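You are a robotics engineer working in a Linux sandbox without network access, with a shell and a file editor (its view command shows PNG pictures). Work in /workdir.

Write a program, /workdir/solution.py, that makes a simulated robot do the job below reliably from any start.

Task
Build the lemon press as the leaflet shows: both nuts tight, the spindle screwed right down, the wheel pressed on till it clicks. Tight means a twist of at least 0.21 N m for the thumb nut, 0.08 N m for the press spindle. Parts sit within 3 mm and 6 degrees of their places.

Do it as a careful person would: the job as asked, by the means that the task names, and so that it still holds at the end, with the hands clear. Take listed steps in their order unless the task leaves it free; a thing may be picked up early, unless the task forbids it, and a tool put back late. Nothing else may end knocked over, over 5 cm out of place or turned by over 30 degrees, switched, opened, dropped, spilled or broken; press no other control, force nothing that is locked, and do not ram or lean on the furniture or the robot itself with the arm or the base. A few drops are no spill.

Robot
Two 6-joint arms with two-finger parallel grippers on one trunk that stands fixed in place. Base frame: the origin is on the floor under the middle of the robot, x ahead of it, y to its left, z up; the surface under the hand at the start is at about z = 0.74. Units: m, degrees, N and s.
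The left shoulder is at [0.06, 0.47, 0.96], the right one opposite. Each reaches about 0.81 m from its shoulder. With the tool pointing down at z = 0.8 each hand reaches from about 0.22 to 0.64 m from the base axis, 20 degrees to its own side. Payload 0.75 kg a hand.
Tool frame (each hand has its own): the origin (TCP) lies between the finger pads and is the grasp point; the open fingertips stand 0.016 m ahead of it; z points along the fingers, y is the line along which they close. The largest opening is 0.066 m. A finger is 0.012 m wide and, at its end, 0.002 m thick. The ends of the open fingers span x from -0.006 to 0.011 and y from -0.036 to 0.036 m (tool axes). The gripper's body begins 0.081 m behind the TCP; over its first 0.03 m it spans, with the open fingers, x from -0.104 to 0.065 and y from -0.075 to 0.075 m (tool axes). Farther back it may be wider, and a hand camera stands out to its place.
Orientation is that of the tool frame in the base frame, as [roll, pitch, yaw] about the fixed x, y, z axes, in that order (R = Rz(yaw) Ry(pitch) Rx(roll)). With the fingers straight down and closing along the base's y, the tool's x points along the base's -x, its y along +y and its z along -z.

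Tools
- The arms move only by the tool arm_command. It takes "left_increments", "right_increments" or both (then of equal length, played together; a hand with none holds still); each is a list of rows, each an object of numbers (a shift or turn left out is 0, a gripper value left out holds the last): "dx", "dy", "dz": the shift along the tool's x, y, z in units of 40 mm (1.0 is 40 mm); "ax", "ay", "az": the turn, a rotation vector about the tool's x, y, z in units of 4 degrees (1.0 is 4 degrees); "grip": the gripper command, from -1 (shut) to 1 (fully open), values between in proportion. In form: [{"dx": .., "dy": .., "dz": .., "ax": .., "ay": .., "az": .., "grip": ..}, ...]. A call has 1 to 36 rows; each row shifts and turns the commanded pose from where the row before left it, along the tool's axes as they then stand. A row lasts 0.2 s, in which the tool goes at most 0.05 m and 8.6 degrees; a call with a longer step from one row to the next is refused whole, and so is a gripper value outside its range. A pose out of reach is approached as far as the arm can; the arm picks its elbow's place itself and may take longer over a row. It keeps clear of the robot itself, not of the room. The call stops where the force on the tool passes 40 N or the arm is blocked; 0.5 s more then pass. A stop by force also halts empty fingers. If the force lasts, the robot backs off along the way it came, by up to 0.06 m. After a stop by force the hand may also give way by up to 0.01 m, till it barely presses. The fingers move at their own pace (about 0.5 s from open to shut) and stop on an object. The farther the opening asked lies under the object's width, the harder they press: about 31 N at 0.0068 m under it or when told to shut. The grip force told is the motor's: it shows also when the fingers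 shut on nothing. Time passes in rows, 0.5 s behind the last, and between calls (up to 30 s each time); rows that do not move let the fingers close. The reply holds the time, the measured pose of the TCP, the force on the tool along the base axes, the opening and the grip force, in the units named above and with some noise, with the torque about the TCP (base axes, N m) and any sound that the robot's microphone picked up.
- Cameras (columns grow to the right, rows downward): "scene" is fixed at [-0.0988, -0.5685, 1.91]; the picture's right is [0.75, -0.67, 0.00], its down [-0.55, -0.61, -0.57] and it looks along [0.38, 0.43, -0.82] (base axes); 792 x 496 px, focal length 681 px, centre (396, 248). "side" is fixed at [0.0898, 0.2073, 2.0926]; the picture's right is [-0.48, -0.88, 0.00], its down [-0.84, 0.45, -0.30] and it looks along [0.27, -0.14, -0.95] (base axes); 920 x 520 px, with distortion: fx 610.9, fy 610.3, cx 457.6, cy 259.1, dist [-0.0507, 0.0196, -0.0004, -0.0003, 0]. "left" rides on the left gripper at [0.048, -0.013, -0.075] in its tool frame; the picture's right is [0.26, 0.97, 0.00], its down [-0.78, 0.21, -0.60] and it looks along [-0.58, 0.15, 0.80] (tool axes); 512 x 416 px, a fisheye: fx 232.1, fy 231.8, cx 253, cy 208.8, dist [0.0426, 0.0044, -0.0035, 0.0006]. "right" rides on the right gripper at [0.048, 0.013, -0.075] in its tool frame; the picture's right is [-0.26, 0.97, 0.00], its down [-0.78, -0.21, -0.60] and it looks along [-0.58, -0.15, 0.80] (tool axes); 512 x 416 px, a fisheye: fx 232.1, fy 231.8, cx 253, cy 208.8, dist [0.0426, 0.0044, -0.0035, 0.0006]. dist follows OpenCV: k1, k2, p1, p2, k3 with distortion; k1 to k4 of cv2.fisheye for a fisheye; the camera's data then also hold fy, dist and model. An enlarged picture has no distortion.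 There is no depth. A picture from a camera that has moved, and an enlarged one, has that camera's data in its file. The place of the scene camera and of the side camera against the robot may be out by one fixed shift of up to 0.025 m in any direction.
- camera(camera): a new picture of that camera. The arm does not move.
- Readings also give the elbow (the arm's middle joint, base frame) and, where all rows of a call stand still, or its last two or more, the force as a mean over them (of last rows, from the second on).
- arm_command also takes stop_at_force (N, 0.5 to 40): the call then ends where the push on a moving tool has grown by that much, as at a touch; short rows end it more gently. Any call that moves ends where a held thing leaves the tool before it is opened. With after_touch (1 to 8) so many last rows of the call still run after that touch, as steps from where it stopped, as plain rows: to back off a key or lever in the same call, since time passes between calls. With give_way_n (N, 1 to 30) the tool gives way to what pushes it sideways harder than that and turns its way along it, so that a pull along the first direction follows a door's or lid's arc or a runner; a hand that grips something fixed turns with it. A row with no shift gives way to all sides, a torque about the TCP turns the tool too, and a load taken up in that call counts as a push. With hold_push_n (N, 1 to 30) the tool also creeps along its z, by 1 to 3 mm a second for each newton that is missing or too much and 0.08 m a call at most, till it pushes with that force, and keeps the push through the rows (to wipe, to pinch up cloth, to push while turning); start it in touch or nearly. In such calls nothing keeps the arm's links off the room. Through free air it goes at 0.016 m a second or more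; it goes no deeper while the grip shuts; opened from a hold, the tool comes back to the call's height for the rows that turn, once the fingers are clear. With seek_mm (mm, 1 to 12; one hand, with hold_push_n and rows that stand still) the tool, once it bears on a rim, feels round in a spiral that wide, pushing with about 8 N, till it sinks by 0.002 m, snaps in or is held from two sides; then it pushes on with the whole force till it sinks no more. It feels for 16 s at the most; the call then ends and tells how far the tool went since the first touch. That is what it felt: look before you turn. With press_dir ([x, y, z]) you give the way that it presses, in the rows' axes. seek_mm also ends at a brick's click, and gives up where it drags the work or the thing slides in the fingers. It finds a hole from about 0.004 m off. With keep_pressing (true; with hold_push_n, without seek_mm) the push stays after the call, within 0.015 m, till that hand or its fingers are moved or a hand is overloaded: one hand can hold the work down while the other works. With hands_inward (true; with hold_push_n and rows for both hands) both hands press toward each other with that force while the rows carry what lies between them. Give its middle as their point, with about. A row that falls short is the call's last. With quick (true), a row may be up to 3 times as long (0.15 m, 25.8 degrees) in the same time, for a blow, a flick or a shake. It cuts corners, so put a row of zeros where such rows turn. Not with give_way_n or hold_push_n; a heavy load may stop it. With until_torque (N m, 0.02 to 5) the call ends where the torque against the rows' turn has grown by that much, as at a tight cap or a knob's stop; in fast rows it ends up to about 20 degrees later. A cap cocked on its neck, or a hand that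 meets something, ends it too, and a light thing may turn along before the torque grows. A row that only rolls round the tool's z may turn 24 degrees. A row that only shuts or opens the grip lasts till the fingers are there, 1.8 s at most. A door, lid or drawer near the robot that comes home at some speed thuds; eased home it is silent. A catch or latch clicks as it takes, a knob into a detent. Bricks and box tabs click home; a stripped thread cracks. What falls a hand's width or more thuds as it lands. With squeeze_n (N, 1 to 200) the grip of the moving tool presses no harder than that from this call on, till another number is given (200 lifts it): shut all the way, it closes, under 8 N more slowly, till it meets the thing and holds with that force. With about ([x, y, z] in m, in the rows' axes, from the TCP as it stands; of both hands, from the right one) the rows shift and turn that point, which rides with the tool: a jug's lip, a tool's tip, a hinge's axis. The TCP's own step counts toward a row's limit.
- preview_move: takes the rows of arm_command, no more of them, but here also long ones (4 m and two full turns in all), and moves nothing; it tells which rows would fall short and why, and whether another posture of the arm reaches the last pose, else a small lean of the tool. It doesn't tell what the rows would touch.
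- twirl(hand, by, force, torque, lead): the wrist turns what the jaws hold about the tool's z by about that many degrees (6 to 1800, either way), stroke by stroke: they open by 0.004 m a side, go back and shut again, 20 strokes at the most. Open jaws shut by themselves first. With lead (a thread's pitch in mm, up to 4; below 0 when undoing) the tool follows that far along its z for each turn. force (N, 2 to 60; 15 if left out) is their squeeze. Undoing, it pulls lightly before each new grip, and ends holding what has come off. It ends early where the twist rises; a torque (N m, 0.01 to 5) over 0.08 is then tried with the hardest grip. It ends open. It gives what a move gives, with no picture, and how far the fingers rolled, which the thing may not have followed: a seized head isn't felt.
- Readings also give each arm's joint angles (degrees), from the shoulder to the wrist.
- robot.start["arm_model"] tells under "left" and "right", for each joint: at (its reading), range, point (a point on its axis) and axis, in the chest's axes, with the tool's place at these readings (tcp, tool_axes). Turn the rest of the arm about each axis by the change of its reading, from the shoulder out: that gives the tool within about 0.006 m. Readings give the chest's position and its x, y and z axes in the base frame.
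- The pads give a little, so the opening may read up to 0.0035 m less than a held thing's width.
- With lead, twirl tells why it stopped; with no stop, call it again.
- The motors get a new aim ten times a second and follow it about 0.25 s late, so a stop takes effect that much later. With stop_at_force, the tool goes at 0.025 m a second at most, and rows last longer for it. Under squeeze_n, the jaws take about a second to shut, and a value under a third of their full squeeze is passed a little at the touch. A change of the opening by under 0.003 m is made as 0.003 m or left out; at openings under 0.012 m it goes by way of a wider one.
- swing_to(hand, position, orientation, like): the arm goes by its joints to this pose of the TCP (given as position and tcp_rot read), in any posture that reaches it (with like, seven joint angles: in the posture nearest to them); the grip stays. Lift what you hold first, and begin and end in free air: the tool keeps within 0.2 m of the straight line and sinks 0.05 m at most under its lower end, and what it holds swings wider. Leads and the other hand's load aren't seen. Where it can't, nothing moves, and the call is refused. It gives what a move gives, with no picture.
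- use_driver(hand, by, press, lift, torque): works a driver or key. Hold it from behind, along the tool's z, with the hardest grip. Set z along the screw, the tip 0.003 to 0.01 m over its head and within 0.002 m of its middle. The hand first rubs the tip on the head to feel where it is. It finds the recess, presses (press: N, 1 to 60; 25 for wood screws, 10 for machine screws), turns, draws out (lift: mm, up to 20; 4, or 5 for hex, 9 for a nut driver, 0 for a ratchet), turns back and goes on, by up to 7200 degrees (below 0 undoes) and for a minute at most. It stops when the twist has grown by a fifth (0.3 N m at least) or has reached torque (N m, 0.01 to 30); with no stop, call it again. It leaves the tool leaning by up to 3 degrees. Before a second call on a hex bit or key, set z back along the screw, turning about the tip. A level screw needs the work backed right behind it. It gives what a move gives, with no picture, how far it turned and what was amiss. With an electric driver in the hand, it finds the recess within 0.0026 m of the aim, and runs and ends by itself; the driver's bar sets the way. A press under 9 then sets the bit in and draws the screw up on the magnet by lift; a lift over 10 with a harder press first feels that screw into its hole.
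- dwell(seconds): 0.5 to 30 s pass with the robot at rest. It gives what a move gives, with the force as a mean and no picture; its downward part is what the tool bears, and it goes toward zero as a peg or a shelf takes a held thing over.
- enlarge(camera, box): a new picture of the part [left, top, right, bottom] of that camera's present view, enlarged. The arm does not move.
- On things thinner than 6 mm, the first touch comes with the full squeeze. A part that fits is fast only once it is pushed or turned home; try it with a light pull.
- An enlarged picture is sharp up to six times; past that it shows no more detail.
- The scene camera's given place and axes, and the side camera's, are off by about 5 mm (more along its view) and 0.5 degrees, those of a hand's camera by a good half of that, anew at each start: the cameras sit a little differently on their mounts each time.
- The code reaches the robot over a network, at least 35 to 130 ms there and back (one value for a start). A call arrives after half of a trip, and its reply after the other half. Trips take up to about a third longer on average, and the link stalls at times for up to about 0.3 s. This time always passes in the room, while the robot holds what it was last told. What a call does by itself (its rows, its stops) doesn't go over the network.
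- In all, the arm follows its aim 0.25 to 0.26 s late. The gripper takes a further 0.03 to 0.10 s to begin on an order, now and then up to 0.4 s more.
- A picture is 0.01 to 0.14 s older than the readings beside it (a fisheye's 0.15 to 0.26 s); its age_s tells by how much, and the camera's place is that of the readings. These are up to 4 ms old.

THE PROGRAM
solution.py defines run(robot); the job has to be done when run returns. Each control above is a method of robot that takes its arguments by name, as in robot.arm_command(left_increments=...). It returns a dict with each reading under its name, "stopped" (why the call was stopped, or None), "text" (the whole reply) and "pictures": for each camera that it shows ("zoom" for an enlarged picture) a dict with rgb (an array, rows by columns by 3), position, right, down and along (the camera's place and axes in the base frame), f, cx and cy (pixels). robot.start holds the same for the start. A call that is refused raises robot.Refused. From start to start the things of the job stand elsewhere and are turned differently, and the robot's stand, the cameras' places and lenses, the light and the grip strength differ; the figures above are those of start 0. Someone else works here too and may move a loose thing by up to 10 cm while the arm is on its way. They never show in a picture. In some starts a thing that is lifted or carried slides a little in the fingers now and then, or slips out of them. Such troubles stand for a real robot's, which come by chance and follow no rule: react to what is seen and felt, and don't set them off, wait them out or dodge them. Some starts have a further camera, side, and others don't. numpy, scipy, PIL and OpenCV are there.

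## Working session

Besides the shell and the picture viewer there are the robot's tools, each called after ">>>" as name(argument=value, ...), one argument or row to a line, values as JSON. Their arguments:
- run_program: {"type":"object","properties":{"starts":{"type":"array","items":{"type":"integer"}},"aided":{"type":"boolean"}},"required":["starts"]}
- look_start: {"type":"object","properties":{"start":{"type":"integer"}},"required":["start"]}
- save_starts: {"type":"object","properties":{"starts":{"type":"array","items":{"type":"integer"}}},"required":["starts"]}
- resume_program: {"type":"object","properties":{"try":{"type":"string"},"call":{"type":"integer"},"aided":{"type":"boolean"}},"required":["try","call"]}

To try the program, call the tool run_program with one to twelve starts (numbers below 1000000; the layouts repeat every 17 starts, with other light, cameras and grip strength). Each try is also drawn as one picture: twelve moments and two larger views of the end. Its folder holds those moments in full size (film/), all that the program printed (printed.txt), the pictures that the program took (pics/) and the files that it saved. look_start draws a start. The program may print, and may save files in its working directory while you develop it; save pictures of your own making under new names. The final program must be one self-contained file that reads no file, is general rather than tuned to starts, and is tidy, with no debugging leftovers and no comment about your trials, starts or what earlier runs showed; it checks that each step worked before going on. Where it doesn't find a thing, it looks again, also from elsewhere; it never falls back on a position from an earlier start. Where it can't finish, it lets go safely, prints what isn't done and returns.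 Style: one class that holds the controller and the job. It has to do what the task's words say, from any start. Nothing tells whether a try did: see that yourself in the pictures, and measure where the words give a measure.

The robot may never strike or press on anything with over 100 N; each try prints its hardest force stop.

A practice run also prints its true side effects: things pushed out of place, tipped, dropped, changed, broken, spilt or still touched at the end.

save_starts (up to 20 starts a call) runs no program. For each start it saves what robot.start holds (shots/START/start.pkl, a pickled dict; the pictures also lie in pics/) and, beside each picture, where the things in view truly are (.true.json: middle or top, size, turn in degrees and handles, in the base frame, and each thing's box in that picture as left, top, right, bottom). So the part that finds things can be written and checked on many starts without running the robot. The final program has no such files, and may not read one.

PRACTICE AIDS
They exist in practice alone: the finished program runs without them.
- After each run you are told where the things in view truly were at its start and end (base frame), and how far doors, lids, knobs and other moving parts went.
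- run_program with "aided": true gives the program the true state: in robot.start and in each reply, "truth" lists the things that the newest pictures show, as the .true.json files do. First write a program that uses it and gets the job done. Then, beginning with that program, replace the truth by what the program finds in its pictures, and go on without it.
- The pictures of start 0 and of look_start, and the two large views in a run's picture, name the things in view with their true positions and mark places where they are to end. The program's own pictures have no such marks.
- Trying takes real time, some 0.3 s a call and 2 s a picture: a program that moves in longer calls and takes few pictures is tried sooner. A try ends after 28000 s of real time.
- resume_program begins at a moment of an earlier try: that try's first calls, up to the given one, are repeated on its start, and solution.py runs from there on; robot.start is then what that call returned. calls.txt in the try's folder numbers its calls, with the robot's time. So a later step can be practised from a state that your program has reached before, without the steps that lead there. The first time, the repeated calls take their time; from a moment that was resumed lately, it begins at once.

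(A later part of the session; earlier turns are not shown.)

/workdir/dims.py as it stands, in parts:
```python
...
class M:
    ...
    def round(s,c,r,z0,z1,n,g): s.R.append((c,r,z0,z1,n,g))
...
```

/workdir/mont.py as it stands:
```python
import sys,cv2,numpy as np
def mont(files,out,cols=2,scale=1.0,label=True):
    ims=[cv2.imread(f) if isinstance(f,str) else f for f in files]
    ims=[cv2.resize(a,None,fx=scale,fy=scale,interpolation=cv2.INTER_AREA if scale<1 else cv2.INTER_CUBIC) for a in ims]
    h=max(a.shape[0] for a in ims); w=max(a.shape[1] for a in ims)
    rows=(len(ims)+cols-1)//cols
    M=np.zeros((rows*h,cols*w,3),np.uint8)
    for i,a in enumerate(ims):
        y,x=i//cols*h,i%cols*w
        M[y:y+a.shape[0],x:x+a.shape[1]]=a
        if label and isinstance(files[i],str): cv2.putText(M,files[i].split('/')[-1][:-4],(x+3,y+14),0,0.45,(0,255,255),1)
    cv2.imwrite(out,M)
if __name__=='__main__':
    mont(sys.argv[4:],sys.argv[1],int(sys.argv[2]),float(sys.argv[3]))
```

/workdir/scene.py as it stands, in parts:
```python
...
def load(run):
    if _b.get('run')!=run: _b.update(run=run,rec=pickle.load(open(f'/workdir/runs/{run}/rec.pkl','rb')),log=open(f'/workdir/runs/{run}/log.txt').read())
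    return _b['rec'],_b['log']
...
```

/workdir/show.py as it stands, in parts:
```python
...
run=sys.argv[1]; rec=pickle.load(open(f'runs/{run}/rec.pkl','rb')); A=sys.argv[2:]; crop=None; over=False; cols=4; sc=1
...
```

>>> run_program(
  starts=[129,130,131,132,133,134,135,136,137,138],
)

```text
start 129: the program ran to its end; ended at 1612 s after 957 calls; force stops 0; side effects: none; picture: runs/032_start129/film.png
truly, at the start (base frame, m): press base middle [0.469, -0.024, 0.808], turned -85.0 degrees; juice pan middle [0.363, -0.296, 0.75], turned -9.0 degrees; stave middle [0.302, 0.31, 0.777], turned -88.0 degrees; stave middle [0.303, 0.276, 0.777], turned -88.0 degrees; stave middle [0.304, 0.242, 0.777], turned -88.0 degrees; stave middle [0.305, 0.208, 0.777], turned -88.0 degrees; stave middle [0.306, 0.174, 0.777], turned -88.0 degrees; stave middle [0.354, 0.312, 0.777], turned -88.0 degrees; stave middle [0.355, 0.278, 0.777], turned -88.0 degrees; stave middle [0.356, 0.244, 0.777], turned -88.0 degrees; stave middle [0.357, 0.21, 0.777], turned -88.0 degrees; stave middle [0.358, 0.176, 0.777], turned -88.0 degrees; spacer tube middle [0.595, -0.248, 0.792], turned -90.0 degrees; spacer tube middle [0.594, -0.303, 0.792], turned -90.0 degrees; hoop middle [0.5, 0.178, 0.747], turned -103.0 degrees; press ram middle [0.671, 0.285, 0.774], turned 153.0 degrees
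truly, at the end (base frame, m): press base middle [0.334, 0.007, 0.808], turned -89.0 degrees; juice pan middle [0.321, 0.007, 0.762], turned -89.0 degrees; stave middle [0.366, -0.015, 0.788], turned -125.0 degrees; stave middle [0.347, -0.03, 0.788], turned 19.0 degrees; stave middle [0.322, -0.031, 0.788], turned -17.0 degrees; stave middle [0.302, -0.017, 0.788], turned -53.0 degrees; stave middle [0.294, 0.006, 0.788], turned -89.0 degrees; stave middle [0.301, 0.03, 0.788], turned -125.0 degrees; stave middle [0.321, 0.044, 0.788], turned 19.0 degrees; stave middle [0.345, 0.045, 0.788], turned -16.0 degrees; stave middle [0.366, 0.031, 0.788], turned -53.0 degrees; stave middle [0.374, 0.008, 0.788], turned -89.0 degrees; spacer tube middle [0.332, 0.1, 0.798], turned -59.0 degrees; spacer tube middle [0.337, -0.086, 0.798], turned -59.0 degrees; hoop middle [0.334, 0.006, 0.815], turned -133.0 degrees; press ram middle [0.334, 0.007, 0.802], turned 49.0 degrees
DONE
peak MB 285
real 3469 robot 1612.3

start 130: the program ran to its end; ended at 1619 s after 1020 calls; force stops 0; side effects: none; picture: runs/032_start130/film.png
truly, at the start (base frame, m): press base middle [0.497, 0.09, 0.808], turned -90.0 degrees; juice pan middle [0.428, -0.115, 0.75], turned -89.0 degrees; stave middle [0.412, 0.43, 0.777], turned -89.0 degrees; stave middle [0.412, 0.396, 0.777], turned -89.0 degrees; stave middle [0.413, 0.362, 0.777], turned -89.0 degrees; stave middle [0.413, 0.328, 0.777], turned -89.0 degrees; stave middle [0.414, 0.294, 0.777], turned -89.0 degrees; stave middle [0.464, 0.431, 0.777], turned -89.0 degrees; stave middle [0.464, 0.397, 0.777], turned -89.0 degrees; stave middle [0.465, 0.363, 0.777], turned -89.0 degrees; stave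 middle [0.465, 0.329, 0.777], turned -89.0 degrees; stave middle [0.466, 0.295, 0.777], turned -89.0 degrees; spacer tube middle [0.625, -0.129, 0.792], turned -91.0 degrees; spacer tube middle [0.623, -0.184, 0.792], turned -91.0 degrees; hoop middle [0.556, 0.317, 0.747], turned -89.0 degrees; press ram middle [0.561, 0.481, 0.774], turned 103.0 degrees
truly, at the end (base frame, m): press base middle [0.377, 0.089, 0.808], turned -88.0 degrees; juice pan middle [0.364, 0.088, 0.762], turned -88.0 degrees; stave middle [0.411, 0.066, 0.788], turned -124.0 degrees; stave middle [0.391, 0.051, 0.788], turned -160.0 degrees; stave middle [0.366, 0.049, 0.788], turned -16.0 degrees; stave middle [0.346, 0.063, 0.788], turned -52.0 degrees; stave middle [0.344, 0.11, 0.788], turned -124.0 degrees; stave middle [0.364, 0.126, 0.788], turned -160.0 degrees; stave middle [0.388, 0.126, 0.788], turned -16.0 degrees; stave middle [0.408, 0.113, 0.788], turned -52.0 degrees; stave middle [0.418, 0.089, 0.788], turned -88.0 degrees; spacer tube middle [0.374, 0.182, 0.798], turned 1.0 degrees; spacer tube middle [0.38, -0.004, 0.798], turned -58.0 degrees; hoop middle [0.378, 0.088, 0.815], turned -119.0 degrees; press ram middle [0.377, 0.088, 0.802], turned 45.0 degrees; cross beam middle [0.377, 0.088, 0.854], turned -88.0 degrees
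DONE
peak MB 277
real 3510 robot 1619.3

start 131: the program ran to its end; ended at 1284 s after 703 calls; force stops 0; side effects: none; picture: runs/032_start131/film.png
truly, at the start (base frame, m): press base middle [0.471, 0.072, 0.808], turned -100.0 degrees; juice pan middle [0.367, -0.226, 0.75], turned -104.0 degrees; stave middle [0.337, 0.378, 0.777], turned -90.0 degrees; stave middle [0.337, 0.344, 0.777], turned -90.0 degrees; stave middle [0.337, 0.31, 0.777], turned -90.0 degrees; stave middle [0.337, 0.276, 0.777], turned -90.0 degrees; stave middle [0.337, 0.242, 0.777], turned -90.0 degrees; stave middle [0.389, 0.378, 0.777], turned -90.0 degrees; stave middle [0.389, 0.344, 0.777], turned -90.0 degrees; stave middle [0.389, 0.31, 0.777], turned -90.0 degrees; stave middle [0.389, 0.276, 0.777], turned -90.0 degrees; stave middle [0.389, 0.242, 0.777], turned -90.0 degrees; spacer tube middle [0.678, -0.172, 0.792], turned -115.0 degrees; spacer tube middle [0.655, -0.222, 0.792], turned -115.0 degrees; hoop middle [0.505, 0.287, 0.747], turned 96.0 degrees; press ram middle [0.434, 0.451, 0.774], turned 93.0 degrees
truly, at the end (base frame, m): press base middle [0.333, 0.011, 0.808], turned -92.0 degrees; juice pan middle [0.32, 0.012, 0.762], turned -92.0 degrees; stave middle [0.365, -0.013, 0.788], turned -128.0 degrees; stave middle [0.344, -0.027, 0.788], turned -164.0 degrees; stave middle [0.32, -0.026, 0.788], turned -20.0 degrees; stave middle [0.301, -0.011, 0.788], turned -56.0 degrees; stave middle [0.293, 0.013, 0.788], turned -92.0 degrees; stave middle [0.302, 0.036, 0.788], turned -128.0 degrees; stave middle [0.322, 0.05, 0.788], turned -164.0 degrees; stave middle [0.347, 0.049, 0.788], turned -19.0 degrees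; stave middle [0.366, 0.034, 0.788], turned -56.0 degrees; stave middle [0.373, 0.01, 0.788], turned -91.0 degrees; spacer tube middle [0.336, 0.105, 0.798], turned -76.0 degrees; spacer tube middle [0.331, -0.082, 0.798], turned -61.0 degrees; hoop middle [0.334, 0.01, 0.816], turned 53.0 degrees; press ram middle [0.334, 0.01, 0.802], turned 30.0 degrees
EXC fit_nuts Missing('the nut cannot be found')
peak MB 272
real 2763 robot 1283.5

start 132: the program ran to its end; ended at 1859 s after 1083 calls; force stops 0; side effects: none; picture: runs/032_start132/film.png
truly, at the start (base frame, m): press base middle [0.454, 0.119, 0.808], turned -88.0 degrees; juice pan middle [0.368, -0.1, 0.75], turned -96.0 degrees; stave middle [0.305, 0.417, 0.777], turned -85.0 degrees; stave middle [0.308, 0.383, 0.777], turned -85.0 degrees; stave middle [0.311, 0.349, 0.777], turned -85.0 degrees; stave middle [0.315, 0.315, 0.777], turned -85.0 degrees; stave middle [0.318, 0.281, 0.777], turned -85.0 degrees; stave middle [0.357, 0.421, 0.777], turned -85.0 degrees; stave middle [0.36, 0.388, 0.777], turned -85.0 degrees; stave middle [0.363, 0.354, 0.777], turned -85.0 degrees; stave middle [0.366, 0.32, 0.777], turned -85.0 degrees; stave middle [0.37, 0.286, 0.777], turned -85.0 degrees; spacer tube middle [0.609, -0.101, 0.792], turned -89.0 degrees; spacer tube middle [0.61, -0.156, 0.792], turned -89.0 degrees; hoop middle [0.501, 0.319, 0.747], turned -100.0 degrees; press ram middle [0.534, 0.443, 0.774], turned -85.0 degrees
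truly, at the end (base frame, m): press base middle [0.326, 0.014, 0.808], turned -91.0 degrees; juice pan middle [0.314, 0.013, 0.762], turned -91.0 degrees; stave middle [0.359, -0.011, 0.788], turned -127.0 degrees; stave middle [0.339, -0.025, 0.788], turned -163.0 degrees; stave middle [0.314, -0.024, 0.788], turned -19.0 degrees; stave middle [0.295, -0.01, 0.788], turned -55.0 degrees; stave middle [0.287, 0.014, 0.788], turned -91.0 degrees; stave middle [0.295, 0.038, 0.788], turned -128.0 degrees; stave middle [0.316, 0.051, 0.788], turned -163.0 degrees; stave middle [0.34, 0.051, 0.788], turned -19.0 degrees; stave middle [0.36, 0.037, 0.788], turned -55.0 degrees; stave middle [0.367, 0.012, 0.788], turned -91.0 degrees; spacer tube middle [0.328, 0.107, 0.798], turned -61.0 degrees; spacer tube middle [0.325, -0.079, 0.798], turned -61.0 degrees; hoop middle [0.328, 0.012, 0.815], turned -137.0 degrees; press ram middle [0.327, 0.012, 0.802], turned -137.0 degrees
DONE
peak MB 290
real 3784 robot 1858.8

start 133: the program ran to its end; ended at 1658 s after 1017 calls; force stops 0; side effects: none; picture: runs/032_start133/film.png
truly, at the start (base frame, m): press base middle [0.468, 0.051, 0.808], turned -84.0 degrees; juice pan middle [0.363, -0.174, 0.75], turned -90.0 degrees; stave middle [0.323, 0.414, 0.777], turned -100.0 degrees; stave middle [0.317, 0.38, 0.777], turned -100.0 degrees; stave middle [0.311, 0.347, 0.777], turned -100.0 degrees; stave middle [0.306, 0.313, 0.777], turned -100.0 degrees; stave middle [0.3, 0.28, 0.777], turned -100.0 degrees; stave middle [0.374, 0.405, 0.777], turned -100.0 degrees; stave middle [0.369, 0.371, 0.777], turned -100.0 degrees; stave middle [0.363, 0.338, 0.777], turned -100.0 degrees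; stave middle [0.357, 0.304, 0.777], turned -100.0 degrees; stave middle [0.351, 0.271, 0.777], turned -100.0 degrees; spacer tube middle [0.599, -0.201, 0.792], turned -85.0 degrees; spacer tube middle [0.604, -0.256, 0.792], turned -85.0 degrees; hoop middle [0.473, 0.296, 0.747], turned -167.0 degrees; press ram middle [0.651, 0.397, 0.774], turned 5.0 degrees
truly, at the end (base frame, m): press base middle [0.336, 0.037, 0.808], turned -90.0 degrees; juice pan middle [0.323, 0.037, 0.762], turned -90.0 degrees; stave middle [0.369, 0.013, 0.788], turned -127.0 degrees; stave middle [0.349, -0.002, 0.788], turned -162.0 degrees; stave middle [0.324, -0.001, 0.788], turned 162.0 degrees; stave middle [0.304, 0.013, 0.788], turned -54.0 degrees; stave middle [0.297, 0.037, 0.788], turned -90.0 degrees; stave middle [0.304, 0.06, 0.788], turned -126.0 degrees; stave middle [0.324, 0.075, 0.788], turned -162.0 degrees; stave middle [0.349, 0.074, 0.788], turned 161.0 degrees; stave middle [0.369, 0.06, 0.788], turned -55.0 degrees; stave middle [0.377, 0.036, 0.788], turned -90.0 degrees; spacer tube middle [0.336, 0.13, 0.798], turned -45.0 degrees; spacer tube middle [0.335, -0.057, 0.798], turned -45.0 degrees; hoop middle [0.337, 0.036, 0.815], turned 164.0 degrees; press ram middle [0.336, 0.036, 0.802], turned -37.0 degrees
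DONE
peak MB 267
real 3421 robot 1658.1

start 134: the program ran to its end; ended at 839 s after 509 calls; force stops 0; side effects: none; picture: runs/032_start134/film.png
truly, at the start (base frame, m): press base middle [0.431, -0.021, 0.808], turned -84.0 degrees; juice pan middle [0.369, -0.267, 0.75], turned -96.0 degrees; stave middle [0.333, 0.301, 0.777], turned -105.0 degrees; stave middle [0.324, 0.268, 0.777], turned -105.0 degrees; stave middle [0.315, 0.236, 0.777], turned -105.0 degrees; stave middle [0.306, 0.203, 0.777], turned -105.0 degrees; stave middle [0.297, 0.17, 0.777], turned -105.0 degrees; stave middle [0.383, 0.288, 0.777], turned -105.0 degrees; stave middle [0.374, 0.255, 0.777], turned -105.0 degrees; stave middle [0.365, 0.222, 0.777], turned -105.0 degrees; stave middle [0.356, 0.189, 0.777], turned -105.0 degrees; stave middle [0.347, 0.156, 0.777], turned -105.0 degrees; spacer tube middle [0.69, -0.242, 0.792], turned -76.0 degrees; spacer tube middle [0.704, -0.295, 0.792], turned -76.0 degrees; hoop middle [0.482, 0.204, 0.747], turned -93.0 degrees; press ram middle [0.525, 0.327, 0.774], turned -170.0 degrees
truly, at the end (base frame, m): press base middle [0.332, -0.009, 0.808], turned -90.0 degrees; juice pan middle [0.319, -0.009, 0.762], turned -90.0 degrees; stave middle [0.365, -0.032, 0.788], turned -126.0 degrees; stave middle [0.345, -0.046, 0.788], turned -162.0 degrees; stave middle [0.32, -0.047, 0.788], turned -18.0 degrees; stave middle [0.3, -0.032, 0.788], turned -54.0 degrees; stave middle [0.293, -0.009, 0.788], turned -90.0 degrees; stave middle [0.301, 0.014, 0.788], turned -126.0 degrees; stave middle [0.321, 0.028, 0.788], turned -162.0 degrees; stave middle [0.344, 0.028, 0.788], turned -18.0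 degrees; stave middle [0.364, 0.014, 0.788], turned -54.0 degrees; stave middle [0.372, -0.009, 0.788], turned -90.0 degrees; spacer tube middle [0.69, -0.242, 0.792], turned -76.0 degrees; spacer tube middle [0.704, -0.295, 0.792], turned -76.0 degrees; hoop middle [0.333, -0.012, 0.816], turned -112.0 degrees; press ram middle [0.525, 0.327, 0.774], turned -170.0 degrees
EXC fit_hoop error("OpenCV(4.12.0) :-1: error: (-5:Bad argument) in function 'GaussianBlur'\n> Overload resolution failed:\n>  - src is not a numpy array, neither a scalar\n>  - Expected Ptr<cv::UMat> for argument 'src'\n")
peak MB 272
real 2125 robot 838.6

start 135: the program ran to its end; ended at 1740 s after 1063 calls; force stops 0; side effects: none; picture: runs/032_start135/film.png
truly, at the start (base frame, m): press base middle [0.46, 0.122, 0.808], turned 100.0 degrees; juice pan middle [0.373, -0.131, 0.75], turned 141.0 degrees; stave middle [0.29, 0.435, 0.777], turned -78.0 degrees; stave middle [0.297, 0.402, 0.777], turned -78.0 degrees; stave middle [0.304, 0.369, 0.777], turned -78.0 degrees; stave middle [0.311, 0.336, 0.777], turned -78.0 degrees; stave middle [0.318, 0.302, 0.777], turned -78.0 degrees; stave middle [0.341, 0.446, 0.777], turned -78.0 degrees; stave middle [0.348, 0.413, 0.777], turned -78.0 degrees; stave middle [0.355, 0.38, 0.777], turned -78.0 degrees; stave middle [0.362, 0.346, 0.777], turned -78.0 degrees; stave middle [0.369, 0.313, 0.777], turned -78.0 degrees; spacer tube middle [0.596, -0.112, 0.792], turned -87.0 degrees; spacer tube middle [0.599, -0.167, 0.792], turned -87.0 degrees; hoop middle [0.487, 0.374, 0.747], turned -93.0 degrees; press ram middle [0.558, 0.493, 0.774], turned -107.0 degrees
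truly, at the end (base frame, m): press base middle [0.331, 0.013, 0.808], turned 88.0 degrees; juice pan middle [0.318, 0.013, 0.762], turned -93.0 degrees; stave middle [0.362, -0.013, 0.788], turned -129.0 degrees; stave middle [0.341, -0.026, 0.788], turned -165.0 degrees; stave middle [0.316, -0.025, 0.788], turned -21.0 degrees; stave middle [0.297, -0.009, 0.788], turned -57.0 degrees; stave middle [0.291, 0.014, 0.788], turned -93.0 degrees; stave middle [0.299, 0.038, 0.788], turned -129.0 degrees; stave middle [0.32, 0.051, 0.788], turned -166.0 degrees; stave middle [0.345, 0.05, 0.788], turned -21.0 degrees; stave middle [0.364, 0.034, 0.788], turned -56.0 degrees; stave middle [0.371, 0.01, 0.788], turned -92.0 degrees; spacer tube middle [0.334, 0.106, 0.798], turned -47.0 degrees; spacer tube middle [0.327, -0.08, 0.798], turned -62.0 degrees; hoop middle [0.33, 0.012, 0.815], turned -139.0 degrees; press ram middle [0.331, 0.011, 0.802], turned -170.0 degrees
DONE
peak MB 294
real 3690 robot 1739.9

start 136: the program ran to its end; ended at 1834 s after 1139 calls; force stops 0; side effects: none; picture: runs/032_start136/film.png
truly, at the start (base frame, m): press base middle [0.472, -0.002, 0.808], turned -91.0 degrees; juice pan middle [0.352, -0.215, 0.75], turned -93.0 degrees; stave middle [0.392, 0.359, 0.777], turned -98.0 degrees; stave middle [0.388, 0.325, 0.777], turned -98.0 degrees; stave middle [0.383, 0.291, 0.777], turned -98.0 degrees; stave middle [0.378, 0.258, 0.777], turned -98.0 degrees; stave middle [0.374, 0.224, 0.777], turned -98.0 degrees; stave middle [0.444, 0.352, 0.777], turned -98.0 degrees; stave middle [0.439, 0.318, 0.777], turned -98.0 degrees; stave middle [0.435, 0.284, 0.777], turned -98.0 degrees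; stave middle [0.43, 0.251, 0.777], turned -98.0 degrees; stave middle [0.425, 0.217, 0.777], turned -98.0 degrees; spacer tube middle [0.652, -0.284, 0.792], turned -102.0 degrees; spacer tube middle [0.641, -0.338, 0.792], turned -102.0 degrees; hoop middle [0.54, 0.233, 0.747], turned -82.0 degrees; press ram middle [0.587, 0.356, 0.774], turned 172.0 degrees
truly, at the end (base frame, m): press base middle [0.384, 0.036, 0.808], turned -88.0 degrees; juice pan middle [0.372, 0.035, 0.762], turned -89.0 degrees; stave middle [0.418, 0.013, 0.788], turned -124.0 degrees; stave middle [0.398, -0.002, 0.788], turned -161.0 degrees; stave middle [0.373, -0.002, 0.788], turned -17.0 degrees; stave middle [0.353, 0.012, 0.788], turned -53.0 degrees; stave middle [0.345, 0.035, 0.788], turned -89.0 degrees; stave middle [0.351, 0.058, 0.788], turned -125.0 degrees; stave middle [0.372, 0.073, 0.788], turned -161.0 degrees; stave middle [0.396, 0.073, 0.788], turned 163.0 degrees; stave middle [0.416, 0.059, 0.788], turned -53.0 degrees; stave middle [0.424, 0.037, 0.788], turned -89.0 degrees; spacer tube middle [0.382, 0.129, 0.798], turned -28.0 degrees; spacer tube middle [0.387, -0.057, 0.798], turned -59.0 degrees; hoop middle [0.384, 0.034, 0.816], turned -93.0 degrees; press ram middle [0.384, 0.036, 0.802], turned 31.0 degrees
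solution.py:2394: UserWarning: Gimbal lock detected. Setting third angle to zero since it is not possible to uniquely determine all angles.
  if not head and not(quiet and r is None): log(' '*DEPTH[0]+f'[{len(s.robot.rec)-1}]',name,*[brief(x) for x in a if isinstance(x,Record) and hasattr(x,'kind')],'->',brief(r) if not isinstance(r,dict) else '',extra(s,a,pre) if extra else '',f'cpu{dt:.1f}' if dt>.6 else '')
DONE
peak MB 266
real 3732 robot 1834.0

start 137: the program ran to its end; ended at 1852 s after 1076 calls; force stops 0; side effects: none; picture: runs/032_start137/film.png
truly, at the start (base frame, m): press base middle [0.467, 0.124, 0.808], turned -87.0 degrees; juice pan middle [0.346, -0.123, 0.75], turned 103.0 degrees; stave middle [0.296, 0.436, 0.777], turned -94.0 degrees; stave middle [0.294, 0.402, 0.777], turned -94.0 degrees; stave middle [0.292, 0.368, 0.777], turned -94.0 degrees; stave middle [0.289, 0.334, 0.777], turned -94.0 degrees; stave middle [0.287, 0.3, 0.777], turned -94.0 degrees; stave middle [0.348, 0.432, 0.777], turned -94.0 degrees; stave middle [0.346, 0.398, 0.777], turned -94.0 degrees; stave middle [0.343, 0.365, 0.777], turned -94.0 degrees; stave middle [0.341, 0.331, 0.777], turned -94.0 degrees; stave middle [0.339, 0.297, 0.777], turned -94.0 degrees; spacer tube middle [0.591, -0.131, 0.792], turned -89.0 degrees; spacer tube middle [0.592, -0.186, 0.792], turned -89.0 degrees; hoop middle [0.483, 0.375, 0.747], turned -80.0 degrees; press ram middle [0.625, 0.464, 0.774], turned 156.0 degrees
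truly, at the end (base frame, m): press base middle [0.332, 0.02, 0.808], turned -92.0 degrees; juice pan middle [0.319, 0.021, 0.762], turned -92.0 degrees; stave middle [0.363, -0.004, 0.788], turned -128.0 degrees; stave middle [0.343, -0.018, 0.788], turned -164.0 degrees; stave middle [0.318, -0.017, 0.788], turned -20.0 degrees; stave middle [0.299, -0.002, 0.788], turned -56.0 degrees; stave middle [0.292, 0.022, 0.788], turned -93.0 degrees; stave middle [0.3, 0.045, 0.788], turned -128.0 degrees; stave middle [0.32, 0.059, 0.788], turned -164.0 degrees; stave middle [0.345, 0.058, 0.788], turned -20.0 degrees; stave middle [0.364, 0.043, 0.788], turned -55.0 degrees; stave middle [0.371, 0.02, 0.788], turned -92.0 degrees; spacer tube middle [0.334, 0.113, 0.798], turned -62.0 degrees; spacer tube middle [0.33, -0.073, 0.798], turned -61.0 degrees; hoop middle [0.332, 0.02, 0.815], turned -129.0 degrees; press ram middle [0.332, 0.022, 0.802], turned -37.0 degrees
DONE
peak MB 280
real 3704 robot 1851.8

start 138: the program ran to its end; ended at 601 s after 236 calls; force stops 0; side effects: press nut1 on the floor; picture: runs/032_start138/film.png
truly, at the start (base frame, m): press base middle [0.478, 0.066, 0.808], turned -92.0 degrees; juice pan middle [0.385, -0.155, 0.75], turned -89.0 degrees; stave middle [0.289, 0.386, 0.777], turned -76.0 degrees; stave middle [0.298, 0.353, 0.777], turned -76.0 degrees; stave middle [0.306, 0.32, 0.777], turned -76.0 degrees; stave middle [0.314, 0.287, 0.777], turned -76.0 degrees; stave middle [0.323, 0.254, 0.777], turned -76.0 degrees; stave middle [0.34, 0.399, 0.777], turned -76.0 degrees; stave middle [0.348, 0.366, 0.777], turned -76.0 degrees; stave middle [0.356, 0.333, 0.777], turned -76.0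 degrees; stave middle [0.365, 0.3, 0.777], turned -76.0 degrees; stave middle [0.373, 0.267, 0.777], turned -76.0 degrees; spacer tube middle [0.595, -0.161, 0.792], turned -82.0 degrees; spacer tube middle [0.602, -0.216, 0.792], turned -82.0 degrees; hoop middle [0.488, 0.328, 0.747], turned -37.0 degrees; press ram middle [0.631, 0.422, 0.774], turned 47.0 degrees
truly, at the end (base frame, m): press base middle [0.478, 0.066, 0.808], turned -92.0 degrees; juice pan middle [0.385, -0.155, 0.75], turned -89.0 degrees; stave middle [0.289, 0.386, 0.777], turned -76.0 degrees; stave middle [0.298, 0.353, 0.777], turned -76.0 degrees; stave middle [0.306, 0.32, 0.777], turned -76.0 degrees; stave middle [0.314, 0.287, 0.777], turned -76.0 degrees; stave middle [0.323, 0.254, 0.777], turned -76.0 degrees; stave middle [0.34, 0.399, 0.777], turned -76.0 degrees; stave middle [0.348, 0.366, 0.777], turned -76.0 degrees; stave middle [0.356, 0.333, 0.777], turned -76.0 degrees; stave middle [0.365, 0.3, 0.777], turned -76.0 degrees; stave middle [0.373, 0.267, 0.777], turned -76.0 degrees; spacer tube middle [0.595, -0.161, 0.792], turned -82.0 degrees; spacer tube middle [0.602, -0.216, 0.792], turned -82.0 degrees; hoop middle [0.488, 0.328, 0.747], turned -37.0 degrees; press ram middle [0.631, 0.422, 0.774], turned 47.0 degrees
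EXC fit_pan Missing('the nut cannot be found')
peak MB 353
real 1789 robot 600.7
```

```bash
cd /workdir; for d in runs/032_*; do echo "$(basename $d) $(grep -h '^DROPS' $d/log.txt | cut -c1-30) | $(grep -h SEATED $d/log.txt | awk '{printf "%s%s ", substr($2,1,2), ($3=="True")?"+":"-"}')"; awk '/> pick [LR]/{k=$5} /TROUBLE/&&!/purpose/{$1="";print "    ",k,$0} /^DROP /{print "    ",$0}' $d/log.txt | cut -c1-130 | uniq -c; done; grep -h SEATED runs/032_*/log.txt | grep False
```

```text
032_start129 DROPS {'rng': Generator(PCG64) | pa+ st+ st+ ho+ ra+ tu+ tu+ be+ wh+ 
      1      DROP spindle
      1      spindle  travel the arm was stopped: injected drop
      1      wheel  close_in the wheel is not where it was
032_start130 DROPS {'rng': Generator(PCG64) | pa+ st+ st+ ho+ ra+ tu+ tu+ be+ wh+ 
      1      DROP beam
      1      beam  travel the arm was stopped: injected drop
      1      beam  travel the arm was stopped: stopped in row 7 (right hand): the held thing left the tool; the commanded pose is now the 
      1      beam  put_in the beam sticks on its way in
032_start131 DROPS {'rng': Generator(PCG64) | pa+ st+ st+ ho+ ra+ tu+ tu+ be+ 
      1      hoop  close_in the hoop is not where it was
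      1      nut  travel the arm was stopped: stopped in row 17 (left hand): the held thing left the tool; the commanded pose is now the m
      2      nut  set_aside the nut lies out of the hands' reach
      1      nut  search the nut cannot be found
032_start132 DROPS {'rng': Generator(PCG64) | pa+ st+ st+ ho+ ra+ tu+ tu+ be+ wh+ 
      1      nut  travel the arm was stopped: stopped in row 7 (left hand): the held thing left the tool; the commanded pose is now the me
      1      nut  close_in the fingers missed the nut
      1      nut  travel the arm was stopped: stopped in row 8 (left hand): the held thing left the tool; the commanded pose is now the me
      1      DROP hoop
      1      hoop  travel the arm was stopped: injected drop
      1      ram  travel the arm was stopped: stopped in row 4 (left hand): the held thing left the tool; the commanded pose is now the me
      1      nut  pick the arm was stopped: stopped in row 6 (right hand): the held thing left the tool; the commanded pose is now the mea
032_start133 DROPS {'rng': Generator(PCG64) | pa+ st+ st+ ho+ ra+ tu+ tu+ be+ wh+ 
      1      DROP ram
      1      ram  travel the arm was stopped: injected drop
032_start134 DROPS {'rng': Generator(PCG64) | pa+ st+ st+ 
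      1      stave  check_seat the stave is not where it was put
      1      hoop  travel the arm was stopped: stopped in row 6 (left hand): the held thing left the tool; the commanded pose is now the m
032_start135 DROPS {'rng': Generator(PCG64) | pa+ st- st+ st+ ho+ ra+ tu+ tu+ be+ wh+ 
      1      DROP spindle
      1      spindle  travel the arm was stopped: injected drop
032_start136 DROPS {'rng': Generator(PCG64) | pa+ st+ st+ ho+ ra+ tu+ tu+ be+ wh+ 
      1      DROP stave
      1      stave  travel the arm was stopped: injected drop
      1      stave  set_aside the stave lies out of the hands' reach
      1      stave  close_in the stave is not where it was
      1      stave  put_in the stave does not go in
      1      ram  put_in the ram sticks on its way in
      1      ram  put_in the ram has shifted in the fingers
      1      ram  check_seat the ram is not where it was put
032_start137 DROPS {'rng': Generator(PCG64) | pa+ st- st+ st+ ho+ ra+ tu+ tu+ be+ wh+ 
      1      stave  close_in the stave is not where it was
      1      ram  close_in the ram is not where it was
      1      DROP ram
      1      ram  travel the arm was stopped: injected drop
      1      ram  check_seat the ram is not where it was put
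032_start138 DROPS {'rng': Generator(PCG64) | 
      1      nut  close_in the nut is not where it was
      1      nut  close_in the nut has been moved
      1      nut  check_seat the nut is not where it was put
      2      nut  search the nut cannot be found
SEATED stave False [ 0.1 -0.7  3.9] 0.6
SEATED stave False [-2.2  0.   7.5] 8.5
```

```bash
cd /workdir && grep -n "DROP \|DOUBT hoop" runs/032_start134/log.txt; tail -90 runs/032_start134/log.txt | grep -v "^    \|File \"solution.py\", line 23\|\^\^" | cut -c1-170
```

```text
595:DOUBT hoop
[456] plan hoop -> <left cost 0.48 tilt 0/1 carry>  
[457] travel L -> None miss [ 0.2 -0.2 -4.4] n1 cpu3.4
[458] confirm hoop -> True [-0.2  0.1  0.2  0.4  0.2  0. ] [0.93, [0.62, 0.9, 0.42]] 
[458] confirm base -> True [ 1.  -0.  -0.1 -0.  -0.1 -0.1] [0.95, [0.66, 0.75, 0.39]] 
[458] confirm pan -> True [-0.5 -0.1 -0.4 -0.   0.1 -0.1] [0.85, [0.8, 0.66, 0.11]] 
[458 t730]> put_in L . [ 0.  0. 55. 60.  0.  0.]
 [458 t730]> line_up L . [ 0.  0. 55. 60.  0.  0.] (0,0)
  [460] confirm hoop -> True [-0.1  0.   0.1  0.1  0.2  0. ] [0.89, [0.63, 0.89, 0.37]] 
  [460] confirm base -> True [ 0.3 -0.1  0.6  0.  -0.  -0. ] [0.9, [0.63, 0.73, 0.29]] 
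  [460] confirm pan -> True [-0.4 -0.   0.1 -0.  -0.  -0.1] [0.86, [0.79, 0.64, 0.09]] 
  [464] settle L -> None miss [-0.4  0.2 -1.1] n4 
 [465] lower L -> 0.79 miss [-0.   0.3  0.8] n1 
 [466] confirm hoop -> True [-0.1  0.   0.1  0.1  0.1  0. ] [0.92, [0.63, 0.9, 0.25]] 
 [468] lower L -> 2.06 miss [ 1.4 -1.2  2.1] n2 
 [470] set_grip L ->  open 21.6 
 [471 t745]> check_seat L hoop .
  [472] confirm base -> True [ 0.1  0.1  0.2 -0.  -0.   0.1] [0.81, [0.76, 0.73, 0.5]] 
  [472] confirm pan -> True [-0.2 -0.2 -0.  -0.   0.  -0. ] [0.8, [0.96, 0.7, 0.1]] 
  [472] confirm hoop -> True [ 2.1 -2.4  0.5  0.6  1.   0. ] [0.87, [0.77, 0.91, 0.17]] 
  [472] confirm hoop -> True [ 2.2 -2.3  0.1  0.1  0.1  0. ] [0.83, [0.77, 0.91, 0.16]] 
DOUBT hoop
 TROUBLE put_in doubted on purpose
[472 t745]> search hoop
 [472 t745]> look_round [339.2 -12.7 770. ]
 [472 t745]> search base
  [472 t745]> look_round [338.2  -9.3 770. ]
  [472] find base -> 0.00 [    0.     0. -5000.     0.     0.     0.] 
  [472] find_anyhow base -> False [    0.     0. -5000.     0.     0.     0.] 
  [474] travel L -> None miss [-0.3  0.7  0.3] n2 
  [476] travel L -> None miss [-0.8 -0.9  1.6] n1 
  [478] travel L -> None miss [ 1.1  0.5 -0.6] n1 
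  [480] travel L -> None miss [ 2.2  1.4 -0.2] n1 
  [482] travel L -> None miss [0.2 0.1 0.2] n1 
  [484] travel L -> None miss [-1.6 -0.1  0.8] n1 
  [486] travel L -> None miss [-0.9 -0.2 -0.3] n1 
  [488] travel L -> None miss [-0.3  0.3  1.7] n1 
  [490] travel R -> None miss [-1.4  0.7  0.2] n2 
  [492] travel R -> None miss [-0.2 -3.5  1.1] n1 
  [494] travel R -> None miss [ 0.1 -0.9  0.9] n1 
  [496] travel R -> None miss [-0.  -1.9  0.7] n1 
  [498] travel R -> None miss [-1.1 -0.1  0.9] n1 
  [500] travel R -> None miss [ 2.4 -2.4 -1.6] n1 
  [502] travel R -> None miss [-0.2  0.6 -0.9] n1 
  [503] find base -> 1.57 [338.1  -9.6 740.  -89.5   0.    0. ] cpu33.4
  [503] find_anyhow base -> True [338.1  -9.6 740.  -89.5   0.    0. ] cpu33.4
  [503 t794]> look_round [338.1  -9.6 770. ]
   [504] travel R -> None miss [-0.8 -0.3 -0.4] n1 
   [506] travel R -> None miss [ 1.   1.7 -1.9] n1 cpu0.8
   [508] travel R -> None miss [ 0.4 -1.4 -1.8] n1 cpu0.8
  [509] confirm base -> True [ 0.1  0.3  0.1  0.  -0.   0.1] [0.9, [0.96, 0.76, 0.53]] 
  [509] confirm base -> True [ 0.2 -0.1  0.1 -0.  -0.   0. ] [0.94, [0.98, 0.76, 0.62]] cpu0.7
  [509] confirm base -> True [ 0.1 -0.2  0.4 -0.  -0.  -0. ] [0.93, [0.96, 0.82, 0.53]] 
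 [509] find hoop -> 0.00 [    0.     0. -5000.     0.     0.     0.] 
Traceback (most recent call last):
  File "solution.py", line 2434, in run
  File "solution.py", line 2244, in fit_hoop
  File "solution.py", line 1890, in persist
  File "solution.py", line 1921, in recover
  File "solution.py", line 2112, in search
  File "solution.py", line 2098, in search_near
  File "solution.py", line 1190, in find_anyhow
  File "solution.py", line 1116, in hot_spots
cv2.error: OpenCV(4.12.0) :-1: error: (-5:Bad argument) in function 'GaussianBlur'
> Overload resolution failed:
>  - src is not a numpy array, neither a scalar
>  - Expected Ptr<cv::UMat> for argument 'src'
```

```bash
cd /workdir; awk '/===== fit_pan/{p=1} p' runs/032_start138/log.txt | grep -v "travel" | head -64 | cut -c1-170
```

```text
===== fit_pan 58 t 126.5 real 861 cpu 209
[58 t126]> draw_base_near
 [58] plan_base -> # 1 cpu0.8
 [58 t126]> set_aside nut . #
  [58] plan nut -> <left cost 0.01 tilt 0/0 shift>  
  [58] plan nut -> <left cost 0.03 tilt 0/0 shift>  
  [58] plan nut -> <left cost 0.03 tilt 0/0 shift>  
  [58 t126]> pick L nut .
   [59 t160]> close_in L nut .
    [61] confirm nut -> True [ 0.9 -0.  -0.1  0.  -0.   0. ] [0.95, [0.96, 0.92, 0.83]] 
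    [63] confirm nut -> True [-0.1  0.2 -0.1  0.   0.   0. ] [0.9, [0.94, 0.92, 0.78]] 
    [63] settle L -> None miss [0.1 0.3 1. ] n0 
    [64] settle L -> None miss [-0.2  0.6 -0.8] n0 
    [65] set_grip L ->  open 28.4 
   [67] confirm nut -> True [ 0.2 -0.   0.2  0.1 -0.3 -0. ] [0.94, [0.95, 0.89, 0.69]] 
  [67] plan nut -> <left cost 0.02 tilt 0/0 shift>  
  [69] confirm nut -> True [ 0.   0.1  0.2 -0.   0.3 -0. ] [0.9, [0.94, 0.91, 0.79]] 
  [69 t175]> put_in L . [426. 208. 740.  30.   0.   0.]
   [69 t175]> line_up L . [426. 208. 740.  30.   0.   0.] (0,0)
    [71] confirm nut -> True [-0.  -0.  -0.  -0.3  0.3 -0. ] [0.88, [0.95, 0.91, 0.63]] 
    [75] settle L -> None miss [ 0.1  0.3 -2.2] n4 
   [76] lower L -> 0.90 miss [ 1.2 -0.6  0.9] n1 
   [78] lower L -> 2.29 miss [ 1.4 -0.6  2.3] n2 
   [79] set_grip L ->  open 40.3 
   [80 t188]> check_seat L nut .
    [81] confirm nut -> True [ 0.9 -1.5  0.4 -0.1 -0.1  0. ] [0.84, [0.96, 0.91, 0.78]] 
 [81 t188]> set_aside nut . #
  [81] plan nut -> <left cost 0.07 tilt 0/0 shift>  cpu3.7
  [81] plan nut -> <right cost 0.36 tilt 0/0 twirl>  cpu3.0
  [81] plan nut -> <right cost 0.36 tilt 0/0 twirl>  cpu2.3
  [81 t188]> pick R nut .
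   [83 t202]> close_in R nut .
    [85] confirm nut -> False [0. 0. 0. 0. 0. 0.] [0.0, 0.57, [0.16, 0.07, 0.82]] 
    TROUBLE close_in the nut is not where it was
[85 t207]> search nut
 [85 t207]> look_round [265.2  -5.6 770. ]
 [91] confirm nut -> False [0. 0. 0. 0. 0. 0.] [0.0, 0.0] 
 [91] confirm nut -> False [0. 0. 0. 0. 0. 0.] [0.0, 0.0] 
 [91] confirm nut -> False [0. 0. 0. 0. 0. 0.] [0.0, 0.0] 
 [91] find nut -> 1.94 [281.7 -38.  740.   -0.7   0.    0. ] cpu2.9
 [91] find_anyhow nut -> True [281.7 -38.  740.   -0.7   0.    0. ] cpu2.9
[91 t220]> draw_base_near
 [91] plan_base -> # 1 cpu0.6
 [91 t220]> set_aside nut . #
  [91] plan nut -> <left cost 0.00 tilt 0/0 shift>  cpu0.8
  [91] plan nut -> <right cost 0.38 tilt 0/0 shift>  cpu4.1
  [91] plan nut -> <right cost 0.38 tilt 0/0 shift>  cpu3.9
  [91 t220]> pick R nut .
   [91 t220]> close_in R nut .
    [93] confirm nut -> True [21.9  3.8 -0.9 -0.5  0.5 -0.3] [0.0, 0.61, [0.97, 0.63, 0.85]] 
    TROUBLE close_in the nut has been moved
[93 t240]> draw_base_near
 [93] plan_base -> # 1 
 [93 t240]> set_aside nut . #
  [93] plan nut -> <left cost 0.01 tilt 0/0 shift>  cpu1.1
  [93] plan nut -> <right cost 0.36 tilt 0/0 twirl>  cpu2.9
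  [93] plan nut -> <right cost 0.36 tilt 0/0 twirl>  cpu3.2
  [93 t240]> pick R nut .
   [93 t240]> close_in R nut .
    [95] confirm nut -> True [ 6.4  0.6 -4.5  0.1 -0.2  0. ] [0.55, 0.71, [1.0, 0.89, 0.82]] 
    [97] confirm nut -> True [ 4.4  1.3 -1.7 -0.2  0.1 -0. ] [0.4, 0.77, [0.93, 0.89, 0.68]] 
    [98] settle R -> None miss [-0.2  0.8  1.8] n1 
    [99] settle R -> None miss [ 0.3 -0.3  0.1] n0 
    [100] set_grip R ->  open 29.3 
```

```bash
cd /workdir && awk '/===== fit_nuts/{p=1} p' runs/032_start131/log.txt | grep -v "travel . ->\|confirm base" | head -64 | cut -c1-170
```

```text
===== fit_nuts 603 t 987.8 real 2288 cpu 286
[603] plan nut -> <left cost 0.42 tilt 0/0 twirl>  cpu1.5
[603 t988]> pick L nut .
 [603 t988]> close_in L nut .
  [605] confirm nut -> True [-0.1 -0.7  0.5 -0.1 -0.  -0. ] [0.87, [0.96, 0.91, 0.88]] 
  [607] confirm nut -> True [-0.3  0.5 -0.   0.   0.   0. ] [0.85, [0.95, 0.91, 0.86]] 
  [608] settle L -> None miss [ 0.1  0.2 -1.3] n1 
  [612] settle L -> None miss [-0.6 -0.3 -0.6] n3 
  [613] set_grip L ->  open 28.6 
 [615] confirm nut -> True [ 0.2 -0.3  0.3 -0.1  0.2 -0. ] [0.94, [0.94, 0.88, 0.85]] 
[615] plan nut -> <left cost 0.18 tilt 0/0 twirl>  
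[617] confirm nut -> True [ 0.1 -0.  -4.7  1.4 -0.1 -0. ] [0.73, [0.72, 0.76, 0.0], 0.98, [0.75, 0.82, 0.0]] 
[617] confirm beam -> True [-0.2  0.   0.   0.2  0.1 -0.1] [0.94, [0.87, 0.9, 0.3]] 
[617 t1021]> start_thread L . [-93.    0.  123.8  90.    0.    0. ]
 TROUBLE travel the arm was stopped: stopped in row 17 (left hand): the held thing left the tool; the commanded pose is now the measured one
[619 t1027]> search nut
 [619 t1027]> look_round [334.6 105.4 770. ]
 [626] confirm nut -> False [0. 0. 0. 0. 0. 0.] [0.0, 0.53] 
 [626] confirm nut -> False [0. 0. 0. 0. 0. 0.] [0.0, 0.5] 
 [626] confirm nut -> False [0. 0. 0. 0. 0. 0.] [0.0, 0.0] 
 [626] find nut -> 0.00 [    0.     0. -5000.     0.     0.     0.] cpu5.0
 [626] find_anyhow nut -> True [302.3  61.3 762.9 145.   56.7 -19.5] cpu15.9
[626 t1042]> set_aside nut .
 [626 t1042]> nudge nut
  [631] settle L -> None miss [ 0.6 -0.2  0.3] n4 
 TROUBLE set_aside the nut lies out of the hands' reach
[632 t1088]> search nut
 [632 t1088]> look_round [297.3  62.4 770. ]
 [638] confirm nut -> False [0. 0. 0. 0. 0. 0.] [0.0, 0.0] 
 [638] confirm nut -> False [0. 0. 0. 0. 0. 0.] [0.0, 0.0] 
 [638] confirm nut -> False [0. 0. 0. 0. 0. 0.] [0.0, 0.0] 
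 [638] find nut -> 0.00 [    0.     0. -5000.     0.     0.     0.] cpu3.3
 [638] find_anyhow nut -> True [300.9  55.  768.5  99.9  13.1 -56.3] cpu14.2
[638 t1103]> set_aside nut .
 [638 t1103]> nudge nut
  [640] settle L -> None miss [-0.2  0.2  0.4] n1 
 TROUBLE set_aside the nut lies out of the hands' reach
[641 t1141]> search nut
 [641 t1141]> look_round [295.9  54.9 770. ]
 [647] confirm nut -> False [0. 0. 0. 0. 0. 0.] [0.0, 0.0] 
 [647] confirm nut -> False [0. 0. 0. 0. 0. 0.] [0.0, 0.0] 
 [647] confirm nut -> False [0. 0. 0. 0. 0. 0.] [0.0, 0.0] 
 [647] find nut -> 0.00 [    0.     0. -5000.     0.     0.     0.] cpu1.1
 [647] find_anyhow nut -> False [    0.     0. -5000.     0.     0.     0.] cpu10.5
 [677] find nut -> 0.00 [    0.     0. -5000.     0.     0.     0.] cpu10.8
 [677] find_anyhow nut -> False [    0.     0. -5000.     0.     0.     0.] cpu27.6
 [703] find nut -> 0.00 [    0.     0. -5000.     0.     0.     0.] cpu7.7
 [703] find_anyhow nut -> False [    0.     0. -5000.     0.     0.     0.] cpu20.7
 TROUBLE search the nut cannot be found
Traceback (most recent call last):
  File "solution.py", line 2434, in run
    elif isinstance(name,str): getattr(b,name)()
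                               ~~~~~~~~~~~~~~~^^
  File "solution.py", line 2269, in fit_nuts
    self.persist(self.carry, nut, goal)
    ~~~~~~~~~~~~^^^^^^^^^^^^^^^^^^^^^^^
  File "solution.py", line 1890, in persist
    self.recover()
    ~~~~~~~~~~~~^^
  File "solution.py", line 1921, in recover
    self.search(self.lost)
    ~~~~~~~~~~~^^^^^^^^^^^
  File "solution.py", line 2388, in g
    try: r=f(s,*a,**k)
```

```bash
cd /workdir && awk '/===== fit_pan/{p=1} p' runs/032_start138/log.txt | grep -v "travel" | sed -n 65,92p | cut -c1-170; python3 - <<'EOF'
import subprocess,cv2,numpy as np,glob
def pics(run,calls):
    subprocess.run(['python3','show.py',run,calls,'-s','0.55','-n','5']); return cv2.imread('v/a.png')
import sys
print(open('show.py').read()[:900])
EOF
```

```text
   [102] confirm nut -> True [ 0.7 -0.6  0.  -0.   0.2 -0. ] [0.86, [0.6, 0.86, 0.61]] 
  [102] plan nut -> <right cost 0.32 tilt 1/0 twirl>  
  [104] confirm nut -> True [ 0.1 -0.1  0.2  0.2  0.4 -0. ] [0.88, [0.42, 0.89, 0.52]] 
  [104 t267]> put_in R . [ 246. -164.  740.   30.    0.    0.]
   [104 t267]> line_up R . [ 246. -164.  740.   30.    0.    0.] (0,0)
    [106] confirm nut -> True [ 0.  -0.1  0.1 -0.2  0.7  0. ] [0.89, [0.38, 0.91, 0.52]] 
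    [110] settle R -> None miss [-0.1  0.4 -2.1] n4 
   [111] lower R -> 0.03 miss [-0.2  1.6  0. ] n1 
   [112] lower R -> 1.08 miss [-0.2  1.1  1.1] n1 
   [113] set_grip R ->  open 40.3 
   [114 t279]> check_seat R nut .
    [115] confirm nut -> False [0. 0. 0. 0. 0. 0.] [0.0, 0.73, [0.0, 0.27, 0.0]] 
    TROUBLE check_seat the nut is not where it was put
[115 t279]> search nut
 [115 t279]> look_round [ 246. -164.  770.]
 [122] confirm nut -> False [0. 0. 0. 0. 0. 0.] [0.0, 0.0] 
 [122] confirm nut -> False [0. 0. 0. 0. 0. 0.] [0.0, 0.0] 
 [122] confirm nut -> False [0. 0. 0. 0. 0. 0.] [0.0, 0.0] 
 [122] find nut -> 0.00 [    0.     0. -5000.     0.     0.     0.] cpu4.2
 [122] find_anyhow nut -> False [    0.     0. -5000.     0.     0.     0.] cpu11.2
 [152] find nut -> 0.00 [    0.     0. -5000.     0.     0.     0.] cpu18.3
 [152] find_anyhow nut -> False [    0.     0. -5000.     0.     0.     0.] cpu51.0
 [176] find nut -> 0.00 [    0.     0. -5000.     0.     0.     0.] cpu15.6
 [176] find_anyhow nut -> False [    0.     0. -5000.     0.     0.     0.] cpu42.1
 TROUBLE search the nut cannot be found
[176 t431]> search nut
 [176 t431]> look_round [ 246. -164.  770.]
 [182] find nut -> 0.00 [    0.     0. -5000.     0.     0.     0.] cpu5.2
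# show.py run call... [-c x0,y0,x1,y1] [-o] : montage of looks with believed edges overlay
import sys,pickle,numpy as np,cv2
from mont import mont
run=sys.argv[1]; rec=pickle.load(open(f'runs/{run}/rec.pkl','rb')); A=sys.argv[2:]; crop=None; over=False; cols=4; sc=1
if '-c' in A: i=A.index('-c'); crop=list(map(int,A[i+1].split(','))); del A[i:i+2]
if '-s' in A: i=A.index('-s'); sc=float(A[i+1]); del A[i:i+2]
if '-n' in A: i=A.index('-n'); cols=int(A[i+1]); del A[i:i+2]
if '-o' in A: A.remove('-o'); over=True
if over:
    from core import *
    b=PressBuilder(Record(start=dict(rec[0])))
ims=[]
for a in A:
    lo,hi=(map(int,a.split('-')) if '-' in a else (int(a),int(a)))
    for k in range(lo,min(hi+1,len(rec))):
        for c,p in rec[k]['pictures'].items():
            rgb=cv2.imdecode(p['rgb'],1); im=cv2.resize(rgb[...,::-1],None,fx=sc,fy=sc,interpolation=cv2.INTER_CUBIC); im=np.clip(2
```

```bash
cd /workdir && python3 show.py 032_start138 85 93 97 104 106 115 -s 0.6 -n 3 && cp v/a.png v/b.png && python3 show.py 032_start131 621-626 634-638 643-647 -s 0.6 -n 3 && python3 -c "
import cv2,numpy as np
a,b=cv2.imread('v/b.png'),cv2.imread('v/a.png'); print(a.shape,b.shape); cv2.imwrite('v/a.png',np.vstack([a,b]))"; python3 - <<'EOF'
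import pickle,glob,sys
sys.path.insert(0,'/workdir')
for d in sorted(glob.glob('/workdir/runs/032_*')):
    s=pickle.load(open(glob.glob(d+'/after_survey*')[0],'rb')); print(d[-3:],round(s['front']),round(s['left_edge']),end=' | ')
EOF
```

```text
(500, 921, 3) (750, 921, 3)
129 230 392 | 130 286 536 | 131 238 496 | 132 230 544 | 133 238 496 | 134 246 392 | 135 238 544 | 136 286 440 | 137 246 544 | 138 174 496 | 
```

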